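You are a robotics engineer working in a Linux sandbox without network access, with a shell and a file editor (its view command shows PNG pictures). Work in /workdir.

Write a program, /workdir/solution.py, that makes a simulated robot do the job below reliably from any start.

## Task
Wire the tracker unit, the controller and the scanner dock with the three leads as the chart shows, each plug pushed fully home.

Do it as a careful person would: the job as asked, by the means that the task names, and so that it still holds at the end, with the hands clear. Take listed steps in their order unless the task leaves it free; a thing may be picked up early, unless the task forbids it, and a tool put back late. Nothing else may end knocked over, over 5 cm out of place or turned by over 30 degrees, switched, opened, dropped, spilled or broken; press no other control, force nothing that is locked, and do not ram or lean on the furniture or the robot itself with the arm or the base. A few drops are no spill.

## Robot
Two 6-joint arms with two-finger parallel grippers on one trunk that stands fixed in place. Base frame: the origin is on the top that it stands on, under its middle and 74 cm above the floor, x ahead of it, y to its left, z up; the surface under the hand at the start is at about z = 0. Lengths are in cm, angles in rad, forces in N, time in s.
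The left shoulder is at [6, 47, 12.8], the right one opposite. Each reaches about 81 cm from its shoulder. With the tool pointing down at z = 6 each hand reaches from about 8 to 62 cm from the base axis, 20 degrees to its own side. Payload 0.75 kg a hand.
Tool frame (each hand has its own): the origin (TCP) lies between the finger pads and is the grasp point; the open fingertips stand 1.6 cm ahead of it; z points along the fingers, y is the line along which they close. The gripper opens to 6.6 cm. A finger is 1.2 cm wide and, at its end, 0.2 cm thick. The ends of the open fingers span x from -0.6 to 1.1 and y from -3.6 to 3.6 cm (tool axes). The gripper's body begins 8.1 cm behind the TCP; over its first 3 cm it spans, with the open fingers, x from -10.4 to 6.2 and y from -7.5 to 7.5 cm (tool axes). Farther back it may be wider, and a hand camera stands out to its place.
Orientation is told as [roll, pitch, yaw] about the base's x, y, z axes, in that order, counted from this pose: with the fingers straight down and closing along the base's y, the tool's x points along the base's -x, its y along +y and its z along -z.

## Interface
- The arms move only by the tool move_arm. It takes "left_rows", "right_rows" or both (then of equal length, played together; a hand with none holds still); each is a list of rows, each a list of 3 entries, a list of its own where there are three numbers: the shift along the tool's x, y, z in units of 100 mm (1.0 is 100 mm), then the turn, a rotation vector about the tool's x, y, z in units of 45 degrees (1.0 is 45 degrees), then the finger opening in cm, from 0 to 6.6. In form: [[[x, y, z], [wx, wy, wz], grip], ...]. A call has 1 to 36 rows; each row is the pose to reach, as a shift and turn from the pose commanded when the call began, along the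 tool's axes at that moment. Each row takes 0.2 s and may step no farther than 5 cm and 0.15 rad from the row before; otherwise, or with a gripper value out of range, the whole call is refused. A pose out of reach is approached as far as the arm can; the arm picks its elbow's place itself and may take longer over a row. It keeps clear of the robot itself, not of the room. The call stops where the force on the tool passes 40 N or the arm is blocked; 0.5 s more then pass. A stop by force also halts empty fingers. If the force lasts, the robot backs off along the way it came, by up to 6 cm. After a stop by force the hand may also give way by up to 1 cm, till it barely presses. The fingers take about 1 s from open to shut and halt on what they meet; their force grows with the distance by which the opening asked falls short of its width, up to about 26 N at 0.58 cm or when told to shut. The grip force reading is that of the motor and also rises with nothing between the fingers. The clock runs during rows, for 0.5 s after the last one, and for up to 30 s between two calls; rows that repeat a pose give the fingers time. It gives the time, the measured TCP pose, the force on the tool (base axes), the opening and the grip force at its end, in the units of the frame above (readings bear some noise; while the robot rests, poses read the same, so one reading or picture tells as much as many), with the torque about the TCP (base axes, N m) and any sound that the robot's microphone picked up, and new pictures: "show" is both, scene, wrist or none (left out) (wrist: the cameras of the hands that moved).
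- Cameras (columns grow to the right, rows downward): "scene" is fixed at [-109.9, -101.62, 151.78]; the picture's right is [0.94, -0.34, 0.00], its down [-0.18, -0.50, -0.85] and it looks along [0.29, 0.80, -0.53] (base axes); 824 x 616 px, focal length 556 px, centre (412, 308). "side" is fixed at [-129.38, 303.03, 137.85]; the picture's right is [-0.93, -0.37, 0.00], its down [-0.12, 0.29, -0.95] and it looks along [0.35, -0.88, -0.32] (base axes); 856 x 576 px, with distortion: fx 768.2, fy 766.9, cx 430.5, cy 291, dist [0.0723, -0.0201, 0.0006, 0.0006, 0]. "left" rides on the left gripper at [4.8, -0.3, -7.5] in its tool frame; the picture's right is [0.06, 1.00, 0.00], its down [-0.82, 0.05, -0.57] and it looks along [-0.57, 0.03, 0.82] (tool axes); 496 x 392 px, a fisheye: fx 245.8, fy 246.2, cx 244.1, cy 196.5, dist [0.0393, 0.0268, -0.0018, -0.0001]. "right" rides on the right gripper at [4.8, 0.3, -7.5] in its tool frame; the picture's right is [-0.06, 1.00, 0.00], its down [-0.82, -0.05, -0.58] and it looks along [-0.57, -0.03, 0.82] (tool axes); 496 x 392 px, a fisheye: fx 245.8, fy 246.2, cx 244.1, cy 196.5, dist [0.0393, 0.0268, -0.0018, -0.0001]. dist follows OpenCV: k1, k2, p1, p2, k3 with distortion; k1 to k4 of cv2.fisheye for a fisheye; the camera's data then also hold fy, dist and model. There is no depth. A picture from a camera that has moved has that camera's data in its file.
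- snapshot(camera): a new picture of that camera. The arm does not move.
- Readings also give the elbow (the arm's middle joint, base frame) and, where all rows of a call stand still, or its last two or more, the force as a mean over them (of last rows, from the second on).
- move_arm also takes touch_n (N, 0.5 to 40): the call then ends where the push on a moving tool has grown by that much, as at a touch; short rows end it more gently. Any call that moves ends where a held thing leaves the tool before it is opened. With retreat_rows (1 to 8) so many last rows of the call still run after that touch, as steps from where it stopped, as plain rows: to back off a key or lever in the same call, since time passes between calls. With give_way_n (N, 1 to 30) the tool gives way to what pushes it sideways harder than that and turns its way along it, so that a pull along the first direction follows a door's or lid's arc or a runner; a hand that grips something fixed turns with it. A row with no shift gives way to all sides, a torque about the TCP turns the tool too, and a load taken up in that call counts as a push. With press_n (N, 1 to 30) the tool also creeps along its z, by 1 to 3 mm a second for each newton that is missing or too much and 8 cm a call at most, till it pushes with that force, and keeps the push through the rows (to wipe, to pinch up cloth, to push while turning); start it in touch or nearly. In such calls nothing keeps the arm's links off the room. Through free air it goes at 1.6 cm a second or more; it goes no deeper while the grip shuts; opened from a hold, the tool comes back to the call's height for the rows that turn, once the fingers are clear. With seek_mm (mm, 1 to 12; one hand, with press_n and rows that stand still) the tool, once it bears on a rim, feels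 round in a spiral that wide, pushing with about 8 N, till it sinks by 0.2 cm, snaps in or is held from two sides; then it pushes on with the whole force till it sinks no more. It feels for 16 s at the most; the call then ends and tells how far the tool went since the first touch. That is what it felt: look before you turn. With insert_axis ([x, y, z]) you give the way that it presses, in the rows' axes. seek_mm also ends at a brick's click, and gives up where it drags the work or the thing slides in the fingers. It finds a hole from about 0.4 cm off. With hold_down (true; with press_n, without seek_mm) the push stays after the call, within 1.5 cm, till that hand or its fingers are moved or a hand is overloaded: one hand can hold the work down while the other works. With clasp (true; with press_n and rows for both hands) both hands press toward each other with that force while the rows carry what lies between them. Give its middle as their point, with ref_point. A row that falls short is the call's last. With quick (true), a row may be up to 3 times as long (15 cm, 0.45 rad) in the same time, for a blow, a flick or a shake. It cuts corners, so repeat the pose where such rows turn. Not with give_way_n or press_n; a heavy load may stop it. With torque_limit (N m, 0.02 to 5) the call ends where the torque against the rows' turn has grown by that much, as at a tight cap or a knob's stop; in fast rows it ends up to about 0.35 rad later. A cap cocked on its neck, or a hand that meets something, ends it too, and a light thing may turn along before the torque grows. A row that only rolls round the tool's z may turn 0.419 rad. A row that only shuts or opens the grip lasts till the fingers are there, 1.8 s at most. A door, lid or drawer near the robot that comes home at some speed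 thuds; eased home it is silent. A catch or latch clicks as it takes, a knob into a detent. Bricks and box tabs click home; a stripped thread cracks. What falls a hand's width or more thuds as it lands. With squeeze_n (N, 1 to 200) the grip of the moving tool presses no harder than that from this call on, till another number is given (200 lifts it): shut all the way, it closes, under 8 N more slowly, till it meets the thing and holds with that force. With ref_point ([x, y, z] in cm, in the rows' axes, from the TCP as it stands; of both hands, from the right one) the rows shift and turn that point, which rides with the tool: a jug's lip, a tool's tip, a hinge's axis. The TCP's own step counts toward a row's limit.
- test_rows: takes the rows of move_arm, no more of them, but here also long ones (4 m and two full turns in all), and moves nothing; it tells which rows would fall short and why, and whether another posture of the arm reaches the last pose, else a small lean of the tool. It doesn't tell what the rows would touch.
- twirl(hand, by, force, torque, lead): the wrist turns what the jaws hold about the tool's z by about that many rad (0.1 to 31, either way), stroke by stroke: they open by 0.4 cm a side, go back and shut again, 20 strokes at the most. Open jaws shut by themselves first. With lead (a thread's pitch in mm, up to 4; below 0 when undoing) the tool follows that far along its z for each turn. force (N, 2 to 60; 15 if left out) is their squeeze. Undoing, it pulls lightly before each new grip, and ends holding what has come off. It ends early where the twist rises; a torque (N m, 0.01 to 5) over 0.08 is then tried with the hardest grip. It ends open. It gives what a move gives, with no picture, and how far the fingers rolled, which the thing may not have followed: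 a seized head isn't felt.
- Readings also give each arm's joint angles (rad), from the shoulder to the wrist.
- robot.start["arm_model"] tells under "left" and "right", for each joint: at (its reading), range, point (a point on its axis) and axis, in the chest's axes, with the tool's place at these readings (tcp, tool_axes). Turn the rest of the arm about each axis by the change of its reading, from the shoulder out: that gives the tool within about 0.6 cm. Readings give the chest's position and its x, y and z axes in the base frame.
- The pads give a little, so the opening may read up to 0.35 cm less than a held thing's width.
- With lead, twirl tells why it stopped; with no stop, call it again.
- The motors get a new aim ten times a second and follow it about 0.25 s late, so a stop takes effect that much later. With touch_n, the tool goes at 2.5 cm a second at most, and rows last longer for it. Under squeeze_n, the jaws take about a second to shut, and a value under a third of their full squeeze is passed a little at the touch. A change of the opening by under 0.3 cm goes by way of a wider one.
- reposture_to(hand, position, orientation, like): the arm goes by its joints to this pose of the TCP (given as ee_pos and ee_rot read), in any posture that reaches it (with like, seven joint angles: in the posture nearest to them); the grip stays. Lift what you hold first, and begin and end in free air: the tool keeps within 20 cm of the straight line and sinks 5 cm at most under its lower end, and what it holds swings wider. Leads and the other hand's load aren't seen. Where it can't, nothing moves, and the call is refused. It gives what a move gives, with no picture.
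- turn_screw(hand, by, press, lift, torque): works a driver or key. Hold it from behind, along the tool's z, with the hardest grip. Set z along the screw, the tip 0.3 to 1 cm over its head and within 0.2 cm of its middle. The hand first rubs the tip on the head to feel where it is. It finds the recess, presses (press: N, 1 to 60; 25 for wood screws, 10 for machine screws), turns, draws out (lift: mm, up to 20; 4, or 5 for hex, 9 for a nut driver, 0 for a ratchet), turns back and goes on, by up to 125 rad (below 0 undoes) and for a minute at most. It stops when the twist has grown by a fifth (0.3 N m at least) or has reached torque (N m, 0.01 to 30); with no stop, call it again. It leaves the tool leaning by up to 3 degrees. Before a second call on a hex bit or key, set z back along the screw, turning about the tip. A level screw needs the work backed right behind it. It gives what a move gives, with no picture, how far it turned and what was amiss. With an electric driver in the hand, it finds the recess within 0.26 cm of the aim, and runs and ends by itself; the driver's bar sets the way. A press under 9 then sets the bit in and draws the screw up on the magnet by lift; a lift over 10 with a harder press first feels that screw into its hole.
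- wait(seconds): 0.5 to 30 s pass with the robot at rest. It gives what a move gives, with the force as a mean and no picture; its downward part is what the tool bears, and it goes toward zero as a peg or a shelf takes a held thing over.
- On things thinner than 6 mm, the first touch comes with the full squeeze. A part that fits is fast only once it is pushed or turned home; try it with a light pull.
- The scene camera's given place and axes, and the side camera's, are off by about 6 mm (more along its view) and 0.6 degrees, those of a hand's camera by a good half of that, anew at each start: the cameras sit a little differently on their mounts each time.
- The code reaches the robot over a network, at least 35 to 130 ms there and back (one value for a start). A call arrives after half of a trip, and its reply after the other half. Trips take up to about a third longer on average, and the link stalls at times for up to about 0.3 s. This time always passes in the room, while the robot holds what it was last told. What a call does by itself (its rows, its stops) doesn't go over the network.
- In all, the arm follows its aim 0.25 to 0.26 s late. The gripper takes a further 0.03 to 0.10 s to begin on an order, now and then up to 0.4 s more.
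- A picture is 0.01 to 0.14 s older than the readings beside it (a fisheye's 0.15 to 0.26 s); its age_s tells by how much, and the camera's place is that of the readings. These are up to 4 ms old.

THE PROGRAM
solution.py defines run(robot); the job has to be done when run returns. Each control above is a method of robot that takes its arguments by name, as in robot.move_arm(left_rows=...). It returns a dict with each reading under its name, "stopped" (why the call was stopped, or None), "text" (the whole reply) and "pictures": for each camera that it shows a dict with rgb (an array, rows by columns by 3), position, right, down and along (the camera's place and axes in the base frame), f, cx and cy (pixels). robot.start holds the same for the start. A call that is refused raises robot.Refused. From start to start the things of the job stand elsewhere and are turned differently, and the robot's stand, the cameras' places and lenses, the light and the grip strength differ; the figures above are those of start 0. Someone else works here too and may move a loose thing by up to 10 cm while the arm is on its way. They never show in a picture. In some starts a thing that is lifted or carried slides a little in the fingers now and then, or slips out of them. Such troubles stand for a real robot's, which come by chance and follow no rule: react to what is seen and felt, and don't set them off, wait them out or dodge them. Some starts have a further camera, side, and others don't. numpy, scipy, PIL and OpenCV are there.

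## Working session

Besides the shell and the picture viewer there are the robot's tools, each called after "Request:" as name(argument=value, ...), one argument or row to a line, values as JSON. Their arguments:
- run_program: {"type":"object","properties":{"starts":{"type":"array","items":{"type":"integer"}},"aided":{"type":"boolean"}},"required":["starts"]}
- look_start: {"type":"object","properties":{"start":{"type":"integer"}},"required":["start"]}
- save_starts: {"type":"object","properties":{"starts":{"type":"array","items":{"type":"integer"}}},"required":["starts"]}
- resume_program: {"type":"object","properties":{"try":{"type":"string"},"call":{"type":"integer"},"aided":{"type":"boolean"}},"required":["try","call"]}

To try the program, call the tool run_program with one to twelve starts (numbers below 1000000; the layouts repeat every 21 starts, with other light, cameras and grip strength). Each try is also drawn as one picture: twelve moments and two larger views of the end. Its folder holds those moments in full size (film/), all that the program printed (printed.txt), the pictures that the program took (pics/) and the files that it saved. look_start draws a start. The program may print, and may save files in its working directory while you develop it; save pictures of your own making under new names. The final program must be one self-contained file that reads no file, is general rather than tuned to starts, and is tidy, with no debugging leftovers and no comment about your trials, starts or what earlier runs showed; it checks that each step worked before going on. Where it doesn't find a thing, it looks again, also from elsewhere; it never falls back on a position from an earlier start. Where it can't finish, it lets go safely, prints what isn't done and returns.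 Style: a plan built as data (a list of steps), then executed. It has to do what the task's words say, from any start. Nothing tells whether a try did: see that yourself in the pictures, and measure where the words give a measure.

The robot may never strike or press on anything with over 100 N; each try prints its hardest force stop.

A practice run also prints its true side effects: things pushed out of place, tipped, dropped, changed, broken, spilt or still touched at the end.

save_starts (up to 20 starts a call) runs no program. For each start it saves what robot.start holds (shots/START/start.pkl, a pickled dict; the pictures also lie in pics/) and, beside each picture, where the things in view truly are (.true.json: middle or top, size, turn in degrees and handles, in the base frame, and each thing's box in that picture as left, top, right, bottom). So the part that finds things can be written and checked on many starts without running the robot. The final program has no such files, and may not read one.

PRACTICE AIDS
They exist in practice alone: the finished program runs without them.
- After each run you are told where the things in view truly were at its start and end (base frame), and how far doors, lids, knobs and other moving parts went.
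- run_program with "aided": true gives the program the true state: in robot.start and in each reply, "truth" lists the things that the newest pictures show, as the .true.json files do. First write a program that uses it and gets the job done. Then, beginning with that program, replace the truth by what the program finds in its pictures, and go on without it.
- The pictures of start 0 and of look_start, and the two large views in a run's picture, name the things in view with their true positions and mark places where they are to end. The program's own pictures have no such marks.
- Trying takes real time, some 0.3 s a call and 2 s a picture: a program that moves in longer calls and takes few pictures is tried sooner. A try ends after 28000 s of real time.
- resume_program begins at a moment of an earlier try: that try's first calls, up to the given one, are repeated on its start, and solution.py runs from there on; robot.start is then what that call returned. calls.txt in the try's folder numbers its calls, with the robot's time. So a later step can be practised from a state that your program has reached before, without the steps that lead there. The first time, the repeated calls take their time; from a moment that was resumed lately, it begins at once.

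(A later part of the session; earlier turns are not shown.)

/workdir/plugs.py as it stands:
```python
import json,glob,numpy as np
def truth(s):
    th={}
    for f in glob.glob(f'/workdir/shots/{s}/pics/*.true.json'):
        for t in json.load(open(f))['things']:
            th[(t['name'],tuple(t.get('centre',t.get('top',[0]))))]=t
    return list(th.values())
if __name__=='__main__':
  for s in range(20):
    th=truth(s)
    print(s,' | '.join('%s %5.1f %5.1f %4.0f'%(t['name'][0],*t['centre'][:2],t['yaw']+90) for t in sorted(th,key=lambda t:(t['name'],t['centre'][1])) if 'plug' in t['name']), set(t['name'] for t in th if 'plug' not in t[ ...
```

```bash
cd /workdir; cat src/d_job.py; cat src/dbg.py
```

```text
# --------------------------------------------------------------------------------------- job

PAD = np.array([0.3, 0.0, 1.0])  # the place between the pads that holds a plug's axis
HAND_SPREAD = np.array([0.3, 0.3, 0.3, 0.015, 0.015, 0.015])
IN_HAND = np.array([0.5, 0.15, 0.5, 0.03, 0.2, 0.05])
IN_SOCKET = np.array([0.6, 0.08, 0.08, 0.03, 0.05, 0.05])
AIM_OFFSETS = ((0, 0), (0, 0), (0, 0.15), (0, -0.15), (0.15, 0), (-0.15, 0), (0, 0.28), (0, -0.28))
GREATEST_PUSH = 24.0

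# tool: the tool's pose in the plug's axes; spot: where to lay the plug down for a better grasp,
# or None if this one takes it to its socket.
Grasp = namedtuple("Grasp", "hand tool along opening spot")


def grasp_pose(pitch, along, turn=0.0):
    """The tool's pose, in a plug's axes, that pinches it at this place along its axis."""
    T = tool_pose((0, 0, 0), 0, pitch, turn)
    return shifted(T, (along, 0, 0) - place(T, PAD))


WORKING_GRASP = grasp_pose(-0.3, -1.7)


def lying(T):
    """A plug's pose without its roll and with only a little pitch."""
    return pose(T[:3, 3], euler(0, np.clip(-np.arcsin(T[2, 0]), -0.15, 0.15), heading(T)))


class Job:
    def __init__(self, robot):
        self.bench = Bench()
        self.hands = [Hand(robot, "left"), Hand(robot, "right")]
        self.hand = self.hands[1]  # the hand at work
        self.wiring = {}  # socket: colour
        self.seen = {}  # socket: where its plug was last seen
        self.clutter = {colour: np.zeros(TABLE.shape[:2]) for colour in LEADS}
        self.hold = None  # the pose of the held plug in the tool's axes

    # ---- looking

    def use(self, hand):
        if hand is not self.hand:
            self.hand.travel(self.hand.rest)
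        self.hand = hand

    def masked(self, view):
        """The pixels taken up by the fingers and by the plugs in the sockets."""
        hidden = view.hidden
        for name, colour in self.bench.plugged.items():
            hidden = hidden | covered(view, self.bench.socket(name), LEADS[colour].body, LEADS[colour].boot)
        return hidden

    def look(self):
        view = self.hand.snap()
        if self.bench.locate(view, HAND_SPREAD, self.masked(view)):
            self.hand.learn(view)
        return view

    def survey(self):
        """Calibrates the hand cameras and finds the units."""
        groups = [[] for _ in self.hands]
        for x, z, pitch, places in ((21, 17, -0.58, (36, 20, 4)), (19, 15, -0.55, (28, 12, -2)),
                                    (22, 19, -0.5, (41, 24, 8))):
            for hand, views in zip(self.hands, groups):
                self.use(hand)
                for y in places:
                    hand.travel(tool_pose((x, y * hand.side, z), 0, pitch))
                    views.append(hand.snap())
                hand.travel(tool_pose((18, 20 * hand.side, 18), 0, 0.2))
                hand.mount = calibrate_mount(views + [hand.snap()])
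                for view in views:
                    view.mount = hand.mount
                    view.mask_fingers()
            try:
                self.bench.survey(groups)
            except Trouble as trouble:
                print("looking again:", trouble)
                continue
            for hand, views in zip(self.hands, groups):
                for view in views:
                    hand.learn(view)
            return
        raise Trouble("the units are not found")

    def read_chart(self):
        self.wiring = {"DATA": "blue", "CAMERA": "blue", "SENSOR": "green", "POWER": "green",
                       "SYNC": "yellow", "TRIGGER": "yellow"}

    def note_leads(self, view, colour):
        """Notes where cables lie, and returns the loose plugs of a colour in the picture."""
        hidden = self.masked(view)
        pixels, shown = from_above(view, hidden)
        for other in LEADS:
            self.clutter[other][shown] = sample(likeness(view.smooth, other), pixels[shown])
        return find_plugs(view, colour, hidden)

    def search(self, colours, attempt=0):
        """Looks over the whole table and gives each empty socket a loose plug of its lead."""
        sightings = {colour: [] for colour in colours}
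        x, z, pitch, places = ((21, 19, 0.3, (42, 14)), (27, 16, 0.2, (52, 32, 8)),
                               (16, 22, 0.45, (28, 6)))[attempt]
        for hand in sorted(self.hands, key=lambda hand: hand is not self.hand):
            self.use(hand)
            for y in places:
                hand.travel(tool_pose((x, y * hand.side, z), 0, pitch))
                view = self.look()
                for colour in colours:
                    sightings[colour] += [(share - 0.02 * np.linalg.norm(T[:3, 3] - view.camera[:3, 3]), T)
                                          for T, share in self.note_leads(view, colour)]
        for colour in colours:
            plugs = []
            for _, T in sorted(sightings[colour], key=lambda sighting: -sighting[0]):
                if all(np.linalg.norm(T[:2, 3] - other[:2, 3]) > 6 for other in plugs):
                    plugs.append(T)
            empty = [name for name in self.wiring if self.wiring[name] == colour and name not in self.bench.plugged]
            for name in empty:
                self.seen.pop(name, None)
            pairs = [list(zip(names, chosen)) for count in (min(len(empty), len(plugs)),)
                     for names in permutations(empty, count) for chosen in [plugs[:count]]]
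            self.seen.update(min(pairs, key=lambda pairing: sum(
                np.sum((self.bench.socket(name)[:2, 3] - T[:2, 3]) ** 2) for name, T in pairing)))

    def hands_for(self, name):
        """The hands, the one nearer to the socket first."""
        return sorted(self.hands, key=lambda hand: hand.radius(self.bench.socket(name)))

    def nearest_plug(self, name, view, limit):
        plugs = [T for T, _ in self.note_leads(view, self.wiring[name])]
        distances = [np.linalg.norm(T[:2, 3] - self.seen[name][:2, 3]) for T in plugs]
        return lying(plugs[np.argmin(distances)]) if plugs and min(distances) < limit else None

    def find(self, name):
        """Looks down on the loose plug for a socket, searching for it if it has gone."""
        for attempt in range(4):
            if name in self.seen:
                above = tool_pose((*(self.seen[name] @ MIDDLE)[:2, 3] + (3, 0), SAFE_HEIGHT), 0, 0.2)
                self.use(min(self.hands_for(name), key=lambda hand: max(hand.radius(above), 52)))
                out = above[:2, 3] - self.hand.shoulder
                above[:2, 3] += out * max(0, 19 / np.linalg.norm(out) - 1)
                above[0, 3] = max(above[0, 3], np.sqrt(max(0, 13 ** 2 - above[1, 3] ** 2)))
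                self.hand.travel(above)
                plug = self.nearest_plug(name, self.look(), 14)
                if plug is not None:
                    self.seen[name] = plug
                    return plug
            if attempt < 3:
                self.search([self.wiring[name]], attempt)
        raise Trouble("the plug is not found")

    def see_held(self, name):
        """Measures how the plug lies in the fingers; returns its tip's pose in the socket's axes."""
        hand, colour = self.hand, self.wiring[name]
        lead, view = LEADS[colour], hand.snap()
        guess = view.tool @ self.hold
        for slid in (0, -0.7, 0.7):
            plug, share = fit_plug(view, colour, guess @ pose((slid, 0, 0)), IN_HAND, pinched=True)
            if share > 0.7:
                break
        else:
            raise Trouble("the plug is not seen in the fingers")
        hold = inverse(view.tool) @ plug
        up = unit_vectors(np.cross(hold[:3, 0], (0, 1, 0)))
        self.hold = pose(hold[:3, 3], np.array([hold[:3, 0], np.cross(up, hold[:3, 0]), up]).T)
        if self.bench.locate(view, HAND_SPREAD, self.masked(view) | covered(view, plug, lead.body, lead.pin, lead.boot)):
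            hand.learn(view)
        self.seen[name] = view.tool @ self.hold
        return inverse(self.bench.socket(name)) @ self.seen[name] @ pose((lead.length, 0, 0))

    # ---- planning

    def littered(self, plug, xs, ys, colours=LEADS):
        """The share of these places, in a plug's axes, where a lead lies."""
        cells = (place(plug, list(product(xs, ys, [0])))[:, :2] - TABLE[0, 0, :2]) / CELL
        return np.mean(np.max([sample(self.clutter[colour], cells[:, ::-1]) for colour in colours], 0))

    def hindrance(self, plug, along, opening):
        """How much lies where the fingers would come down and close."""
        ys = np.arange(1.3 if along > -3.1 else 0.9, opening / 2 + 0.6, 0.2)
        return self.littered(plug, along + np.linspace(-0.8, 0.8, 7), np.r_[ys, -ys])

    def fits(self, tool, opening, margin=0.6):
        """Whether the open hand can come down to this pose without touching a unit."""
        return self.bench.clearance([shifted(tool, (0, 0, z)) for z in (0, 2, 4, 6, 8)], hand_points(opening)) > margin

    def reaches(self, hand, *tools):
        poses = [hand.tool]
        for tool in tools:
            poses += hand.way_over(poses[-1], tool, SAFE_HEIGHT if len(poses) == 1 else 8)
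        return hand.reaches(poses[1:])

    def choose_spot(self, name, plug, hand, tool):
        """A free place where this grasp can lay the plug and the working grasp can take it."""
        socket, inserter = self.bench.socket(name), self.hands_for(name)[0]
        others = [colour for colour in LEADS if colour != self.wiring[name]]
        spots = []
        for x, y, turn in product(np.arange(-20, -5, 2.0), np.arange(-18, 19, 2.0), (0, 0.4, -0.4, 0.9, -0.9)):
            spot = socket @ flat_pose(x, y, turn, PLUG_RADIUS - SOCKET_HEIGHT)
            taking, way = spot @ WORKING_GRASP, np.linalg.norm(spot[:2, 3] - plug[:2, 3])
            if 21 < inserter.radius(taking) < 54 and np.linalg.norm(taking[:2, 3]) > 14 and way > 2.5:
                litter = self.littered(spot, np.arange(-4, 2, 0.5), np.arange(-2.5, 2.6, 0.5), others)
                cost = 0.3 * way + 0.2 * np.hypot(x + 10, y) + 2 * abs(turn) + 60 * litter
                spots.append((cost + 2 * abs(wrapped(heading(spot) - heading(plug))), spot))
        usable = (spot for _, spot in sorted(spots, key=lambda entry: entry[0])
                  if self.fits(spot @ tool, 3.5, 1.2) and self.fits(spot @ WORKING_GRASP, 4, 1.5))
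        for spot in islice(usable, 0, 24, 3):
            if self.reaches(hand, plug @ tool, spot @ tool) and self.reaches(inserter, spot @ WORKING_GRASP):
                return spot
        return None

    def choose_grasp(self, name, plug, patient):
        """The best way to take a plug: straight to its socket, or else to a better place."""
        socket, options = self.bench.socket(name), []
        for along, opening in product((-1.7, -2.1, -1.35, -0.7, -2.7, -3.7, -5.0), (4.0, 2.9)):
            hindrance = self.hindrance(plug, along, opening)
            options.append((abs(along + 1.7) + (4 - opening) / 2 + 100 * hindrance, hindrance, along, opening))
        options.sort()
        for _, hindrance, along, opening in options:
            tool = grasp_pose(-0.3, along)
            if hindrance < 0.03 and -2.2 < along < -1.3 and self.fits(plug @ tool, opening):
                for hand in self.hands_for(name):
                    if hand.radius(socket) < 57 and self.reaches(hand, plug @ tool @ pose((0.4, 0, 0)), socket @ tool):
                        return Grasp(hand, tool, along, opening, None)
                break
        _, hindrance, along, opening = options[0]
        if patient and (hindrance >= 0.03 or not -2.2 < along < -1.3):
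            raise Trouble("a cable lies in the way")
        hands = [hand for hand in sorted(self.hands, key=lambda hand: hand.radius(plug)) if hand.radius(plug) < 60]
        for turn, pitch, hand in product((0, np.pi), (-0.3, -0.1, 0.1, 0.3, 0.45, 0.6, -0.5), hands):
            tool = grasp_pose(pitch, along, turn)
            if self.fits(plug @ tool, opening) and self.reaches(hand, plug @ tool @ pose((0.4, 0, 0))):
                spot = self.choose_spot(name, plug, hand, tool)
                if spot is not None:
                    return Grasp(hand, tool, along, opening, spot)
        raise Trouble("no hand can take the plug where it lies")

    # ---- moving plugs

    def approach(self, name, grasp):
        """Brings the open fingers down round the plug. False if it turns out to lie elsewhere."""
        hand, plug = grasp.hand, self.seen[name]
        self.use(hand)
        hand.travel(shifted(plug @ grasp.tool, (0, 0, 7)), grasp.opening)
        for height, limit in ((3, 3.0), (0, 1.0)):
            found = self.nearest_plug(name, self.look(), 14)
            if found is None:
                return False
            self.seen[name] = found
            if apart(found, plug) > limit + 3 or not self.fits(found @ grasp.tool, grasp.opening, 0.3):
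                return False
            plug = found
            hand.settle(shifted(plug @ grasp.tool, (0, 0, height)), speed=1.5)
        return self.centre(name, grasp.tool, ON_TABLE)

    def centre(self, name, tool, spread):
        """Corrects the open fingers' place round the plug by sight."""
        hand = self.hand
        for _ in range(3):
            view = self.look()
            plug, share = fit_plug(view, self.wiring[name], self.seen[name], spread)
            if share < 0.5:
                return False
            self.seen[name] = lying(plug)
            goal = self.seen[name] @ tool
            if np.linalg.norm(goal[:3, 3] - view.tool[:3, 3]) < 0.17:
                break
            hand.settle(goal, speed=1.0)
        return True

    def pinch(self, tool):
        self.hand.set_grip(0)
        if self.hand.gap < 0.25:
            raise Trouble("the fingers closed on nothing")
        self.hold = inverse(tool)

    def carry(self, name, goal, height):
        """Takes the held plug to a pose of the tool, past the units and the plugs in them."""
        hand, lead = self.hand, LEADS[self.wiring[name]]
        points = np.r_[hand_points(hand.gap), place(self.hold, np.r_[lead.pin, lead.body][::3])]
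        start = hand.tool
        margin = min(1.0, 0.8 * self.bench.clearance([start, goal], points))
        for level, back in product((height, 9, 11, SAFE_HEIGHT), (0, 4, 8)):
            via = shifted(start, (-back, 0, max(0, level - start[2, 3])))
            poses = hand.way_over(start, via, level) + hand.way_over(via, goal, level)
            if self.bench.clearance(poses, points) > margin and hand.reaches(poses):
                hand.move(*poses)
                return
        raise Trouble("there is no free way for the plug")

    def lay_down(self, name, spot):
        hand = self.hand
        goal = spot @ inverse(self.hold)
        self.carry(name, shifted(goal, (0, 0, 2)), 4)
        self.look()
        hand.move(shifted(goal, (0, 0, 0.25)), speed=0.7)
        self.release(3.5)
        self.seen[name] = spot

    def release(self, opening):
        self.hold = None
        self.hand.set_grip(opening)

    def aim(self, name, depth, offset=(0, 0)):
        """The tool's pose that puts the held plug's tip this deep into the socket."""
        length = LEADS[self.wiring[name]].length
        return self.bench.socket(name) @ pose((depth - length, *offset)) @ inverse(self.hold)

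    def push(self, name, depth, force, offset=(0, 0)):
        """Pushes along the socket's axis; the fingers swivel on the plug to stay off the unit."""
        hand, socket = self.hand, self.bench.socket(name)
        goal, points = self.aim(name, depth, offset), hand_points(hand.gap)
        for _ in range(10):
            if self.bench.clearance([goal], points) < 0.45:
                goal = goal @ pose(PAD) @ pose(rotation=euler(0, -0.03, 0)) @ pose(-PAD)
        hand.bear(goal, force * socket[:3, 0], place(goal, PAD))
        return self.see_held(name)[0, 3]

    def well_held(self):
        pad = place(inverse(self.hold), PAD)
        slant = np.arccos(np.clip(self.hold[:3, 0] @ WORKING_GRASP[0, :3], -1, 1))
        return -2.7 < pad[0] < -1.1 and abs(pad[2]) < 0.7 and slant < 0.3

    def enter(self, name):
        """Aims the tip at the hole and pushes lightly until it is in. Returns how deep."""
        hand = self.hand
        self.see_held(name)
        for offset in AIM_OFFSETS:
            if not self.well_held():
                raise Trouble("the plug has shifted in the fingers")
            for _ in range(4):
                hand.settle(self.aim(name, -0.45, offset), speed=1.0)
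                tip = self.see_held(name)
                if np.linalg.norm(tip[1:3, 3] - offset) < 0.11:
                    break
            hand.sag = np.clip(hand.sag, hand.lead() - PLAY, hand.lead() + PLAY)
            depth = self.push(name, 0.45, 1.5, offset)
            if depth < 0.25:
                depth = self.push(name, 0.35, 4.5, offset)
            if depth > 0.2:
                return depth
            self.push(name, -0.7, 0, offset)
        raise Trouble("the plug does not find the hole")

    def drive_home(self, name, depth):
        """Pushes harder and harder until the plug snaps in, then lets go of it."""
        hand, length = self.hand, LEADS[self.wiring[name]].length
        force, snapped = 4.0, False
        for _ in range(24):
            before, depth = depth, self.push(name, min(depth + 0.4, length + 0.05), force)
            snapped |= "snap" in hand.heard
            if depth > length - 0.25 and (snapped or force > 18) or not self.well_held():
                break
            force += 3 * (depth - before < 0.2)
            if force > GREATEST_PUSH + 1:
                break
        depth = self.push(name, depth, 0)
        if depth < 0.5 * length:
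            raise Trouble("the plug does not go in")
        self.release(3.2)
        return snapped or force > 18 and depth > length - 0.2

    def depth_short(self, name):
        """How far the plug stands out from its home in the socket; None if it is not there."""
        colour, socket, view = self.wiring[name], self.bench.socket(name), self.look()
        for out in np.arange(0, LEADS[colour].length, 0.8):
            plug, share = fit_plug(view, colour, socket @ pose((-out, 0, 0)), IN_SOCKET)
            seat = (inverse(socket) @ plug)[:3, 3]
            if share > 0.6 and np.hypot(*seat[1:]) < 0.8:
                self.seen[name] = plug
                return -seat[0]
        return None

    def seat(self, name):
        """With the open hand at a socket: grasps the plug that sticks in it and pushes it home."""
        self.bench.plugged.pop(name, None)
        self.hand.settle(lying(self.seen[name]) @ WORKING_GRASP, speed=1.0)
        if not self.centre(name, WORKING_GRASP, IN_SOCKET):
            raise Trouble("the plug has left the socket")
        self.pinch(WORKING_GRASP)
        return self.drive_home(name, self.see_held(name)[0, 3])

    def confirm(self, name, pushed_home):
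        """Sees that the plug is home, pushing it again if it is not, and lifts the hand."""
        for _ in range(4):
            short = self.depth_short(name)
            if short is None:
                break
            if pushed_home and short < 0.3:
                self.bench.plugged[name] = self.wiring[name]
                self.lift()
                return
            pushed_home = self.seat(name)
        raise Trouble("the plug is not home")

    def lift(self):
        tool = self.hand.tool
        if tool[2, 3] < SAFE_HEIGHT - 1:
            near = self.bench.clearance([tool], hand_points(self.hand.gap)) < 1.5
            self.hand.move(shifted(tool, (-0.8 * near, 0, 3)),
                           shifted(tool, (-1.2 * near, 0, SAFE_HEIGHT - tool[2, 3])), speed=1.5)

    # ---- steps

    def connect(self, name, patient):
        for _ in range(6):
            grasp = self.choose_grasp(name, self.find(name), patient)
            if not self.approach(name, grasp):
                continue
            self.pinch(grasp.tool)
            self.hand.move(shifted(self.hand.tool, (0, 0, 1.2)), speed=0.4)
            if grasp.spot is not None:
                self.lay_down(name, grasp.spot)
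                continue
            self.see_held(name)
            self.carry(name, self.aim(name, -1.8), 8)
            self.confirm(name, self.drive_home(name, self.enter(name)))
            return
        raise Trouble("the plug could not be taken")

    def check(self, name):
        self.use(self.hands_for(name)[0])
        self.hand.travel(shifted(self.bench.socket(name) @ WORKING_GRASP, (-2, 0, 6)), 4.0)
        self.bench.plugged.pop(name, None)
        self.confirm(name, True)

    def let_go(self, name):
        """Lays down what the hand holds and lifts the hand clear."""
        hand = self.hand
        if self.hold is not None:
            self.seen[name] = hand.tool @ self.hold
        if self.hold is not None and hand.gap > 0.25:
            back = shifted(hand.tool, (-3 * (self.bench.clearance([hand.tool], hand_points(2)) < 6), 0, 0))
            try:
                hand.move(back, speed=0.7)
                plug = hand.tool @ self.hold
                spot = self.choose_spot(name, plug, hand, inverse(self.hold))
                self.lay_down(name, flat_pose(*plug[:2, 3], heading(plug), PLUG_RADIUS) if spot is None else spot)
            except Trouble as trouble:
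                print("while laying the plug down:", trouble)
        self.release(max(hand.grip, 3.5))
        self.lift()

    def withdraw(self):
        for hand in self.hands:
            hand.travel(hand.rest)


# -------------------------------------------------------------------------------------- plan

Step = namedtuple("Step", "action socket tries")
TRIES = 5


def make_plan(job):
    """The steps. A plug that lies where another lead will hang goes first, the long lead last."""
    sides = {colour: [job.bench.socket(name)[1, 3] for name in job.wiring if job.wiring[name] == colour]
             for colour in LEADS}
    longest = max(LEADS, key=lambda colour: np.ptp(sides[colour]))

    def covers(name, other):
        if other not in job.seen or job.wiring[other] == job.wiring[name]:
            return False
        x, y, _ = place(inverse(job.bench.socket(name)) @ job.seen[other], (-1.7, 0, 0))
        return -20 < x < 0 and abs(y) < 6

    waiting, order = list(job.wiring), []
    while waiting:
        order.append(min(waiting, key=lambda name: (any(covers(name, other) for other in waiting),
                                                    job.wiring[name] == longest)))
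        waiting.remove(order[-1])
    return [Step(action, name, 0) for action in ("connect", "check") for name in order]


def execute(job, plan):
    """Runs the steps. One that fails is tried again after the other connections."""
    queue = deque(plan)
    while queue:
        action, name, tries = queue.popleft()
        try:
            if action == "connect":
                job.connect(name, patient=tries == 0)
            elif name in job.bench.plugged:
                job.check(name)
        except Trouble as trouble:
            print(f"{action} {name}: {trouble}")
            job.let_go(name)
            if tries + 1 < TRIES:
                connections = [step for step in queue if step.action == "connect"]
                checks = [step for step in plan if step.action == "check"]
                queue = deque(connections + [Step("connect", name, tries + 1)] + checks)


def run(robot):
    job = Job(robot)
    try:
        job.survey()
        job.read_chart()
        job.search(LEADS)
        execute(job, make_plan(job))
        job.withdraw()
    except (Trouble, robot.Refused) as trouble:
        print("stopped:", trouble)
    missing = [name for name in job.wiring if name not in job.bench.plugged]
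    print("not connected: " + ", ".join(missing) if missing else "all three leads are connected")


import pickle, time, functools, traceback
np.set_printoptions(precision=2, suppress=True, linewidth=200)
def show(T): return np.r_[T[:3,3],np.degrees(Rotation.from_matrix(T[:3,:3]).as_euler('xyz'))]
def showt(T): return np.r_[T[:3,3],np.degrees(lean_of(T))]
def deg(t): return np.r_[t[:3],np.degrees(t[3:])]
TR=open('trace.txt','w'); LOG=[]; VIEWS={}; JOB=[]
def ncall(): return len(LOG)
def tr(*a): print('%4d'%ncall(),*a,file=TR,flush=True)
class Logged:
    def __init__(s, robot): s.r=robot; s.start=robot.start; s.Refused=robot.Refused; s.last=robot.start
    def __getattr__(s, n):
        f=getattr(s.r,n)
        def g(**k):
            try: r=f(**k)
            except s.r.Refused as e:
                LOG.append((n,k,str(e))); tr('REFUSED',n,e); raise
            LOG.append((n,k,{a:b for a,b in r.items() if a!='pictures'}))
            if n=='move_arm':
                s.last=r
                if r.get('heard'): tr('   SOUND',r['heard'])
                if r['stopped']: tr('   STOPPED',r['stopped'])
                for l in r['text'].split('\n'):
                    if 'out of reach' in l: tr('   ',l[:60],'...',l[-90:])
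            return r
        return g
def wrap(cls,name,post=None,pre=None):
    f=getattr(cls,name)
    def g(self,*a,**k):
        if pre: pre(self,*a,**k)
        r=f(self,*a,**k)
        if post: post(self,r,*a,**k)
        return r
    setattr(cls,name,g)
def keep(h,v):
    VIEWS[ncall()]=v; v.hand=h.name
wrap(Hand,'snap',keep)
NLOC=[0]
wrap(Bench,'locate',lambda s,r,*a: NLOC.__setitem__(0,r))
QS=[0]; _fp=fit_plug
def fit_plug(*a,**k):
    r=_fp(*a,**k); QS[0]=r[1]; return r
def force(j): 
    l=j.hand.robot.last; return np.array(l.get(j.hand.name+'_mean force',l[j.hand.name+'_ft_force']))
wrap(Job,'survey',lambda j,r: tr('units',[show(T)[[0,1,5]] for T in j.bench.units.values()],[show(h.mount)[:3] for h in j.hands]))
wrap(Job,'read_chart',lambda j,r: tr('wiring',j.wiring))
wrap(Job,'search',lambda j,r,*a: tr('search',a[1:],{n:show(T)[[0,1,5]] for n,T in j.seen.items() if n not in j.bench.plugged}))
wrap(Job,'connect',pre=lambda j,n,*a,**k: tr('===== connect',n,a,k,'t=%.0f'%j.hand.robot.last['time_s']))
wrap(Job,'check',pre=lambda j,n: tr('===== check',n))
wrap(Job,'let_go',pre=lambda j,n: tr('===== let_go',n,traceback.format_exc().split('\n')[-2]))
wrap(Job,'nearest_plug',lambda j,r,*a: tr('  plug',None if r is None else show(r),'loc',NLOC[0],'tool',showt(j.hand.tool)))
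wrap(Job,'choose_grasp',lambda j,g,n,p,*a: tr(' grasp',g.hand.name,showt(g.tool)[3:],g.along,g.opening,'hind %.2f'%j.hindrance(p,g.along,g.opening),None if g.spot is None else show(g.spot)[[0,1,5]]))
wrap(Job,'centre',lambda j,r,n,tool,*a: tr('  centre',r,show(j.seen[n]),'q %.2f'%QS[0],'off',deg(twist_between(j.hand.tool,j.seen[n]@tool)),'F',force(j)))
wrap(Job,'pinch',lambda j,r,*a: tr('  pinch',j.hand.gap))
wrap(Job,'see_held',lambda j,t,n: tr('  held q %.2f loc %d pad'%(QS[0],NLOC[0]),place(inverse(j.hold),PAD),'rot',show(WORKING_GRASP@j.hold)[4:],'tip',show(t),'F',force(j),j.hand.gap))
wrap(Job,'push',pre=lambda j,n,*a: tr(' push',np.round(a[:2],2),*a[2:]))
wrap(Job,'depth_short',lambda j,r,n: tr('  short',r if r is None else round(r,2),'q %.2f loc %d'%(QS[0],NLOC[0]),show(inverse(j.bench.socket(n))@j.seen[n])))
wrap(Job,'lay_down',lambda j,r,*a: tr('  laid',showt(j.hand.tool),force(j)))
wrap(Job,'__init__',lambda j,r,*a: JOB.append(j))
_run=run
def run(robot):
    robot=Logged(robot)
    try: _run(robot)
    finally:
        for v in VIEWS.values():
            v.jpg=cv2.imencode('.jpg',v.rgb,[1,97])[1]; v.rgb=v.smooth=v.hidden=None
        pickle.dump((LOG,{k:v.__dict__ for k,v in VIEWS.items()},JOB[0].bench.units),open('log.pkl','wb'))
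```

```bash
cd /workdir; ls runs runs/014_start5; cut -c1-230 runs/014_start5/trace.txt | grep -v "^ *[0-9]* *push\|held q" | head -120
```

```text
runs:
002_start1
003_start1
003_start4
004_start1
005_start1
006_start1
007_start5
008_start5
009_start5
010_start5
011_start5
012_start5
013_start0
013_start10
013_start11
013_start12
013_start15
013_start16
013_start18
013_start2
013_start3
013_start6
013_start7
013_start9
014_start5
014_start7

runs/014_start5:
calls.txt
film
film.png
log.pkl
pics
printed.txt
solution.py
trace.txt
  18 units [array([28.15, 36.8 ,  0.67]), array([28.53,  5.54,  0.73]), array([ 28.93, -25.68,   0.77])] [array([ 4.94, -0.33, -7.26]), array([ 4.76,  0.09, -6.96])]
  18 wiring {'DATA': 'blue', 'CAMERA': 'blue', 'SENSOR': 'green', 'POWER': 'green', 'SYNC': 'yellow', 'TRIGGER': 'yellow'}
  27 search () {'CAMERA': array([ 17.62,  12.27, -17.23]), 'DATA': array([ 24.66,  35.14, -17.41]), 'SENSOR': array([ 20.12,  -3.06, -18.74]), 'POWER': array([ 12.44, -25.02, -20.45]), 'TRIGGER': array([ 21.93, -20.91,   0.93]), '
  27 ===== connect DATA () {'patient': True} t=50
  29   plug [ 24.65  35.15   0.77  -0.    -1.32 -17.43] loc 17 tool [26.36 36.07 13.93  0.67 11.16  0.34]
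  30  grasp left [  0.   -17.19   0.  ] -1.7 4.0 hind 0.00 None
  32   plug [ 24.67  35.24   0.72   0.    -0.5  -17.01] loc 90 tool [ 23.14  35.49   8.7    0.56 -18.19 -18.26]
  34   plug [ 24.7   35.23   0.73   0.    -0.17 -17.2 ] loc 54 tool [ 23.04  35.57   4.64  -0.32 -17.79 -17.63]
  40   centre True [ 24.72  35.22   0.69   0.    -1.   -16.89] q 0.96 off [-0.06 -0.03  0.01 -0.62  0.02 -0.01] F [-2.78  5.28  8.24]
  41   pinch 1.69
  97    SOUND snap
 102   short 0.05 q 0.97 loc 60 [-0.05  0.02 -0.05 -0.08 -2.56  0.04]
 103 ===== connect CAMERA () {'patient': True} t=148
 105   plug [17.63 12.38  0.68  0.    0.   -3.44] loc 103 tool [19.32 12.62 13.49  1.06 11.46 -0.09]
 106  grasp left [  0.   -17.19   0.  ] -1.7 4.0 hind 0.00 None
 108   plug [17.73 12.39  0.55  0.   -0.84 -3.53] loc 114 tool [ 15.74  12.03   8.38  -1.39 -18.12  -3.3 ]
 110   plug [17.75 12.47  0.48  0.   -1.34 -4.14] loc 98 tool [ 16.    12.56   4.37   0.14 -18.4   -4.58]
 114   centre True [17.83 12.47  0.35  0.   -2.12 -4.06] q 1.00 off [-0.07  0.05  0.03 -0.18 -0.17 -0.2 ] F [0.18 3.72 1.17]
 115   pinch 1.67
 140    SOUND snap
 145   short -0.01 q 1.00 loc 103 [ 0.01  0.04 -0.02 -0.7  -0.1  -0.19]
 146 ===== connect SENSOR () {'patient': True} t=210
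 149   plug [ 20.18  -3.17   0.52  -0.     2.41 -19.13] loc 93 tool [21.36 -2.25 14.05 -1.19 10.62  0.02]
 150  grasp right [  0.   -17.19   0.  ] -1.7 4.0 hind 0.00 None
 152   plug [ 20.23  -3.2    0.75   0.     1.08 -18.93] loc 69 tool [ 18.23  -2.39   8.44   0.27 -15.28 -19.19]
 156   plug [ 20.22  -3.22   0.74  -0.     0.02 -18.67] loc 57 tool [ 18.68  -2.75   4.68   0.06 -16.25 -19.06]
 167   centre True [ 20.31  -3.21   0.64   0.    -0.93 -19.4 ] q 1.00 off [ 0.04 -0.07  0.06  0.11 -0.08 -0.08] F [-1.   -5.08  0.49]
 168   pinch 1.48
 188    SOUND snap
 193   short 0.07 q 1.00 loc 92 [-0.07  0.01  0.06  0.66 -0.58 -0.06]
 194 ===== connect SYNC () {'patient': True} t=281
 197   plug [22.04 51.83  0.47  0.    0.38  0.  ] loc 0 tool [24.38 52.01 13.95 -0.7  11.35 -0.25]
 205 ===== let_go SYNC <run_path>.Trouble: no hand can take the plug where it lies
 206 ===== connect POWER () {'patient': True} t=290
 209   plug [ 12.36 -25.11   0.57  -0.     2.   -20.46] loc 96 tool [ 13.91 -24.36  14.3   -0.55  10.53   0.69]
 210  grasp right [  0.   -17.19   0.  ] -1.7 4.0 hind 0.00 None
 212   plug [ 12.49 -24.99   0.69  -0.     1.28 -20.82] loc 60 tool [ 10.71 -24.34   8.28   0.61 -16.03 -21.26]
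 214   plug [ 12.61 -25.01   0.65   0.    -0.15 -20.95] loc 51 tool [ 11.04 -24.35   4.69   0.34 -16.22 -21.1 ]
 218   centre True [ 12.71 -25.08   0.61   0.    -0.35 -20.83] q 0.99 off [-0.02  0.06  0.08  0.22  0.29  0.21] F [0.25 0.36 1.04]
 219   pinch 1.48
 235    SOUND snap
 240   short 0.1 q 1.00 loc 65 [-0.1   0.01  0.08 -0.61  0.15  0.19]
 241 ===== connect TRIGGER () {'patient': True} t=343
 243   plug [ 25.94 -22.11   0.85   0.    -2.45   6.83] loc 35 tool [ 23.5  -20.71  14.02  -0.26  11.32   0.91]
 244  grasp right [  0.   -17.19   0.  ] -1.7 4.0 hind 0.00 None
 246   plug None loc 91 tool [ 24.2  -22.12   8.73   0.09 -19.71   7.14]
 248   plug [ 25.87 -22.22   0.9    0.    -3.61   7.15] loc 0 tool [ 27.51 -22.27  13.84   0.56  11.93   0.33]
 249  grasp right [  0.   -17.19   0.  ] -1.7 4.0 hind 0.00 None
 251   plug None loc 95 tool [ 24.28 -22.56   8.79  -0.01 -21.13   6.8 ]
 253   plug [ 25.87 -22.22   0.84   0.    -4.11   7.01] loc 0 tool [ 27.26 -22.34  14.12   0.69  12.05   0.38]
 254  grasp right [  0.   -17.19   0.  ] -1.7 4.0 hind 0.00 None
 256   plug [ 25.88 -22.12   0.88   0.    -0.06   6.73] loc 101 tool [ 24.25 -22.49   8.85  -0.38 -21.43   7.24]
 258   plug [ 25.93 -22.14   0.83   0.    -0.25   6.33] loc 49 tool [ 24.26 -22.26   4.91   0.03 -17.33   6.67]
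 261   centre True [ 25.94 -22.12   0.84   0.    -0.64   6.15] q 1.00 off [-0.05  0.06  0.03  0.18 -0.03 -0.04] F [0.44 0.98 0.96]
 262   pinch 1.44
 264 ===== let_go TRIGGER <run_path>.Trouble: there is no free way for the plug
 269 ===== connect SYNC () {'patient': False} t=379
 272   plug [22.01 51.8   0.53  0.   -0.93 -0.04] loc 0 tool [24.46 51.88 14.06 -0.19 11.12 -0.02]
 280 ===== let_go SYNC <run_path>.Trouble: no hand can take the plug where it lies
 281 ===== connect TRIGGER () {'patient': False} t=388
 284   plug [ 26.29 -26.63   0.62  -0.     1.61 -29.76] loc 0 tool [ 27.52 -22.3   13.83  -0.58  11.43   0.14]
 284 ===== let_go TRIGGER <run_path>.Trouble: no hand can take the plug where it lies
 285 ===== connect SYNC () {'patient': False} t=395
 288   plug [21.97 51.82  0.39  0.    1.53  0.25] loc 0 tool [24.31 51.87 13.97  0.03 11.23  0.09]
 296 ===== let_go SYNC <run_path>.Trouble: no hand can take the plug where it lies
 297 ===== connect TRIGGER () {'patient': False} t=403
 300   plug [ 26.31 -26.71   0.5    0.     2.44 -29.49] loc 0 tool [ 27.99 -25.67  13.92  -0.23  11.28   0.27]
 300 ===== let_go TRIGGER <run_path>.Trouble: no hand can take the plug where it lies
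 301 ===== connect SYNC () {'patient': False} t=410
 304   plug [22.01 51.8   0.37  0.    1.52  0.2 ] loc 0 tool [24.54 51.89 14.05 -0.48 11.23  0.09]
 312 ===== let_go SYNC <run_path>.Trouble: no hand can take the plug where it lies
 313 ===== connect TRIGGER () {'patient': False} t=418
 316   plug [ 26.3  -26.72   0.47   0.     1.72 -29.57] loc 0 tool [ 28.12 -25.76  13.88  -0.28  11.27   0.55]
 316 ===== let_go TRIGGER <run_path>.Trouble: no hand can take the plug where it lies
 317 ===== connect SYNC () {'patient': False} t=426
 320   plug [22.03 51.8   0.48  0.    0.01  0.13] loc 0 tool [24.47 51.9  13.98 -0.24 11.52 -0.13]
 328 ===== let_go SYNC <run_path>.Trouble: no hand can take the plug where it lies
 329 ===== connect TRIGGER () {'patient': False} t=434
 332   plug [ 26.29 -26.71   0.5    0.     1.95 -29.74] loc 0 tool [ 28.   -25.79  13.8   -0.63  11.16   0.32]
 332 ===== let_go TRIGGER <run_path>.Trouble: no hand can take the plug where it lies
 333 ===== check DATA
 336   short 0.06 q 1.00 loc 135 [-0.06  0.03 -0.04 -0.48 -1.73 -0.21]
 337 ===== check CAMERA
 339   short -0.02 q 1.00 loc 172 [ 0.02  0.03 -0.04 -1.12  0.98 -0.19]
 340 ===== check SENSOR
 343   short 0.05 q 0.99 loc 174 [-0.05  0.03  0.03 -0.25  0.74 -0.16]
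 344 ===== check POWER
 346   short 0.13 q 1.00 loc 116 [-0.13  0.01  0.12  0.24  1.18  0.52]
```

```bash
cd /workdir; cut -c1-230 runs/014_start7/trace.txt | grep -v "^ *[0-9]* *push\|held q" | head -120; python3 plugs.py
```

```text
  18 units [array([29.36, 26.61, -0.89]), array([28.92, -4.62, -0.72]), array([ 28.54, -35.88,  -0.69])] [array([ 4.42, -0.19, -6.72]), array([ 4.68,  0.05, -7.7 ])]
  18 wiring {'DATA': 'blue', 'CAMERA': 'blue', 'SENSOR': 'green', 'POWER': 'green', 'SYNC': 'yellow', 'TRIGGER': 'yellow'}
  27 search () {'DATA': array([ 21.41,  10.42, -38.68]), 'CAMERA': array([  7.97,  -9.63, -34.14]), 'POWER': array([ 19.12, -25.97, -12.57]), 'SENSOR': array([ 22.73,  -2.69, -14.9 ]), 'TRIGGER': array([ 23.99, -43.67,   0.98]), '
  27 ===== connect DATA () {'patient': True} t=49
  29   plug [ 21.73   9.96   0.6    0.    -0.92 -37.35] loc 51 tool [23.48 10.89 14.05 -0.61 11.24  1.7 ]
  30  grasp left [  0.   -17.19   0.  ] -1.7 4.0 hind 0.00 None
  32   plug [ 21.65   9.94   0.72   0.     0.8  -37.03] loc 144 tool [ 20.19  11.27   8.51   0.63 -17.31 -36.35]
  35   plug [ 21.68   9.97   0.67   0.     0.05 -36.99] loc 110 tool [ 20.46  11.04   4.73   0.47 -16.74 -36.69]
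  37   centre True [ 21.74   9.93   0.62   0.    -0.9  -36.97] q 1.00 off [-0.1   0.07 -0.01 -0.43 -0.37 -0.24] F [ 0.72 -0.34  1.7 ]
  38   pinch 1.72
  56    SOUND snap
  61   short 0.0 q 1.00 loc 57 [-0.    0.01  0.   -0.13  0.18  0.27]
  62 ===== connect SENSOR () {'patient': True} t=100
  65   plug [ 23.45  -3.23   0.56  -0.     2.03 -10.55] loc 88 tool [24.53 -2.63 13.83 -0.46 11.27  0.9 ]
  66  grasp right [  0.   -17.19   0.  ] -1.7 4.0 hind 0.00 None
  68   plug [ 23.47  -3.19   0.74  -0.     0.52 -10.64] loc 71 tool [ 21.76  -2.91   8.43  -0.37 -15.33 -10.37]
  72   plug [ 23.45  -3.18   0.78   0.    -0.09 -10.67] loc 71 tool [ 21.81  -2.84   4.69  -0.06 -16.82 -10.82]
  75   centre True [ 23.47  -3.19   0.73   0.    -1.47 -10.39] q 1.00 off [-0.09  0.09  0.05  0.34 -0.64 -0.2 ] F [-0.73 -5.06  0.22]
  76   pinch 1.46
 104    SOUND snap
 109   short 0.15 q 1.00 loc 98 [-0.15  0.02  0.03 -0.28 -5.26 -0.2 ]
 110 ===== connect CAMERA () {'patient': True} t=169
 112   plug [  9.07  -7.33   0.61   0.     2.38 -76.91] loc 142 tool [ 9.7  -8.73 13.68  0.09 11.17  0.96]
 112 ===== let_go CAMERA <run_path>.Trouble: a cable lies in the way
 113 ===== connect POWER () {'patient': True} t=174
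 115   plug [ 19.18 -25.89   0.44   0.     2.11  33.59] loc 50 tool [ 20.49 -25.35  14.1    0.88  12.25   0.35]
 116  grasp right [  0.   -17.19   0.  ] -1.7 4.0 hind 0.00 None
 118   plug [ 19.1  -25.84   0.7    0.    -1.45  33.7 ] loc 79 tool [ 17.61 -26.94   8.36  -0.65 -15.86  34.39]
 122   plug [ 19.25 -25.65   0.7    0.    -0.71  33.64] loc 44 tool [ 17.88 -26.86   4.44  -0.62 -17.86  33.06]
 126   centre True [ 19.23 -25.63   0.77   0.    -0.54  33.37] q 1.00 off [-0.12 -0.03  0.04 -0.11  0.22 -0.07] F [0.81 1.39 0.75]
 127   pinch 1.47
 213    SOUND snap
 218   short 0.17 q 1.00 loc 62 [-0.17  0.01  0.04  1.42 -4.27 -0.29]
 219 ===== connect SYNC () {'patient': True} t=322
 222   plug [23.56 30.33  0.81  0.    1.71 -1.42] loc 64 tool [22.4  30.42 14.35 -0.25  9.83 -0.25]
 223  grasp left [  0.   -17.19   0.  ] -1.7 4.0 hind 0.00 None
 225   plug [23.63 30.3   0.82 -0.   -0.18 -0.81] loc 55 tool [ 21.66  30.19   8.79   0.17 -14.67  -1.24]
 229   plug [23.61 30.33  0.83  0.   -0.4  -1.44] loc 48 tool [ 21.87  30.62   4.62   0.23 -17.32  -1.13]
 231   centre True [23.65 30.31  0.77  0.   -1.26 -1.28] q 0.99 off [-0.14 -0.09 -0.02 -0.18 -0.35 -0.2 ] F [ 0.9  -0.28  1.81]
 232   pinch 1.47
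 262    SOUND snap
 267   short 0.1 q 1.00 loc 46 [-0.1   0.01  0.05 -0.22 -0.07 -0.19]
 268 ===== connect TRIGGER () {'patient': True} t=389
 271   plug [ 23.93 -43.72   0.57   0.     0.26  -1.97] loc 30 tool [ 25.37 -43.39  14.21   1.76  11.92   0.64]
 278 ===== let_go TRIGGER <run_path>.Trouble: no hand can take the plug where it lies
 279 ===== connect CAMERA () {'patient': False} t=396
 281   plug [  9.04  -7.21   0.73  -0.     1.79 -77.28] loc 162 tool [12.29 -5.74 13.59 -1.2  11.    0.32]
 309 ===== let_go CAMERA <run_path>.Trouble: no hand can take the plug where it lies
 310 ===== connect TRIGGER () {'patient': False} t=405
 312   plug [ 23.92 -43.75   0.53   0.     0.54  -1.88] loc 35 tool [ 25.35 -43.42  14.08   0.88  11.51  -0.13]
 319 ===== let_go TRIGGER <run_path>.Trouble: no hand can take the plug where it lies
 320 ===== connect CAMERA () {'patient': False} t=412
 322   plug [  9.04  -7.21   0.7    0.     2.51 -77.08] loc 159 tool [11.86 -5.97 13.48 -0.98 10.53  0.05]
 350 ===== let_go CAMERA <run_path>.Trouble: no hand can take the plug where it lies
 351 ===== connect TRIGGER () {'patient': False} t=420
 353   plug [ 23.96 -43.71   0.46   0.     0.45  -1.67] loc 34 tool [ 25.59 -43.61  14.19   1.07  11.11  -0.09]
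 360 ===== let_go TRIGGER <run_path>.Trouble: no hand can take the plug where it lies
 361 ===== connect CAMERA () {'patient': False} t=427
 363   plug [  9.04  -7.17   0.62   0.     3.26 -77.17] loc 155 tool [11.89 -6.09 13.41 -1.48 10.63 -0.37]
 391 ===== let_go CAMERA <run_path>.Trouble: no hand can take the plug where it lies
 392 ===== connect TRIGGER () {'patient': False} t=435
 394   plug [ 23.96 -43.69   0.49   0.     1.13  -1.81] loc 32 tool [ 25.43 -43.46  14.25   1.22  11.19  -0.41]
 401 ===== let_go TRIGGER <run_path>.Trouble: no hand can take the plug where it lies
 402 ===== connect CAMERA () {'patient': False} t=442
 404   plug [  9.06  -7.21   0.65   0.     2.44 -77.  ] loc 161 tool [11.98 -5.76 13.61 -0.77 10.73 -0.15]
 432 ===== let_go CAMERA <run_path>.Trouble: no hand can take the plug where it lies
 433 ===== connect TRIGGER () {'patient': False} t=450
 435   plug [ 24.01 -43.7    0.45   0.     0.04  -1.59] loc 27 tool [ 25.47 -43.52  13.98   1.05  11.39  -0.19]
 442 ===== let_go TRIGGER <run_path>.Trouble: no hand can take the plug where it lies
 443 ===== check DATA
 446   short -0.02 q 1.00 loc 112 [ 0.02  0.01 -0.06 -0.96  0.47  0.08]
 447 ===== check SENSOR
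 450   short 0.16 q 1.00 loc 196 [-0.16  0.03  0.05 -0.18 -1.73 -0.97]
 451 ===== check POWER
 453   short 0.19 q 1.00 loc 115 [-0.19 -0.    0.05 -0.75 -2.62 -0.43]
 454 ===== check SYNC
 457   short 0.12 q 1.00 loc 61 [-0.12  0.01  0.09 -0.1   0.17 -0.12]
0 b  16.3  14.6   -7 | b  19.2  38.4   -7 | g  23.9 -16.5    5 | g  21.9   6.4    5 | y  15.5 -20.9   -5 | y  21.8  52.8   -5 {'wiring chart'}
1 b  12.1   6.6  -22 | b  21.1  28.8  -22 | g  16.7 -14.9   -8 | g  20.0   7.9   -8 | y  14.6 -34.5   -4 | y  19.5  39.4   -4 {'wiring chart'}
2 b  18.4  -1.5   14 | b  12.7  21.8   14 | g  20.6 -35.7   17 | g  13.8 -13.7   17 | y  19.2 -41.6    1 | y  18.6  32.4    0 set()
3 b  20.8  12.6   17 | b  13.9  35.6   17 | g  13.4 -14.8   18 | g   6.7   7.1   19 | y  19.1 -32.7   -7 | y  22.4  41.2   -3 {'wiring chart'}
4 b  16.3   3.1   -5 | b  18.4  27.0   -5 | g  11.1 -14.4   15 | g   5.4   7.9   14 | y  20.6 -34.9   -2 | y  23.1  39.0   -2 {'wiring chart'}
5 b  16.3  12.3  -18 | b  23.5  35.2  -18 | g  10.5 -24.7  -21 | g  18.5  -3.1  -20 | y  20.9 -21.4    0 | y  21.0  52.7    0 {'wiring chart'}
6 b   6.8   7.6  -19 | b  14.7  30.4  -19 | g  13.5 -25.6  -10 | g  14.8  -2.5   -9 | y  22.9 -24.5   -4 | y  24.5  49.5   -1 {'wiring chart'}
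7 b   6.8  -9.8  -34 | b  19.8  10.4  -36 | g  17.5 -26.1  -10 | g  21.4  -3.4  -10 | y  23.4 -44.1    1 | y  22.0  29.9    3 set()
8 b   9.1  12.0  -31 | b  21.6  32.5  -32 | g  12.7 -20.9  -21 | g  20.9   0.7  -21 | y  22.4 -34.0    2 | y  19.4  39.9    2 {'wiring chart'}
9 b  16.6   6.1  -17 | b  23.7  29.0  -17 | g  15.4 -10.8   25 | g   5.6  10.0   25 | y  12.9 -33.0   -7 | y  21.9  40.5   -7 {'wiring chart'}
10 b  12.9   8.5    4 | b  10.8  31.8    2 | g  15.8 -23.1  -18 | g  22.8  -1.1  -18 | y  27.1 -44.3    6 | y  19.0  29.3    5 {'wiring chart'}
11 b  20.6  13.1   25 | b  10.7  35.0   25 | g  16.9 -20.4    3 | g  13.6   2.3    2 | y  31.4 -39.1    6 | y  22.8  34.4    5 {'wiring chart'}
12 b  11.0  10.0  -29 | b  22.6  31.0  -29 | g  15.8 -21.0   -6 | g  18.4   1.9   -6 | y  14.8 -37.3   -2 | y  17.3  36.7   -2 {'wiring chart'}
13 b  15.2  -1.4  -20 | b  23.3  21.2  -20 | g  11.7 -31.9  -26 | g  21.8 -11.2  -26 | y  20.7 -43.0    1 | y  18.8  31.0    1 set()
14 b  15.9   6.6  -10 | b  19.9  30.3  -10 | g  24.3 -21.5    2 | g  23.4   1.5    2 | y  15.3 -33.7   -4 | y  20.9  40.1   -4 {'wiring chart'}
15 b  21.9  12.0   17 | b  14.8  35.0   17 | g  20.3 -16.7   25 | g  10.6   4.1   24 | y  21.9 -22.6    1 | y  20.8  51.4    1 {'wiring chart'}
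16 b  12.9  10.6  -26 | b  23.3  32.2  -26 | g  19.6 -17.3    0 | g  19.5   5.8    0 | y  20.7 -25.4   -3 | y  24.9  48.5   -3 {'wiring chart'}
17 b  18.2  -0.9  -12 | b  23.1  22.6  -12 | g  14.5 -31.8   -6 | g  16.9  -8.9   -6 | y  19.2 -37.5    4 | y  13.8  36.3    4 set()
18 b  13.7  -4.4   17 | b   8.4  19.1   16 | g  19.3 -32.5   35 | g   7.3 -12.8   36 | y  22.8 -45.8    4 | y  14.7  27.8   13 set()
19 b  23.5  -1.3   14 | b  17.9  22.0   14 | g  18.5 -30.1   30 | g   6.9 -10.1   30 | y  22.1 -40.9   10 | y   9.7  32.0   10 set()
```

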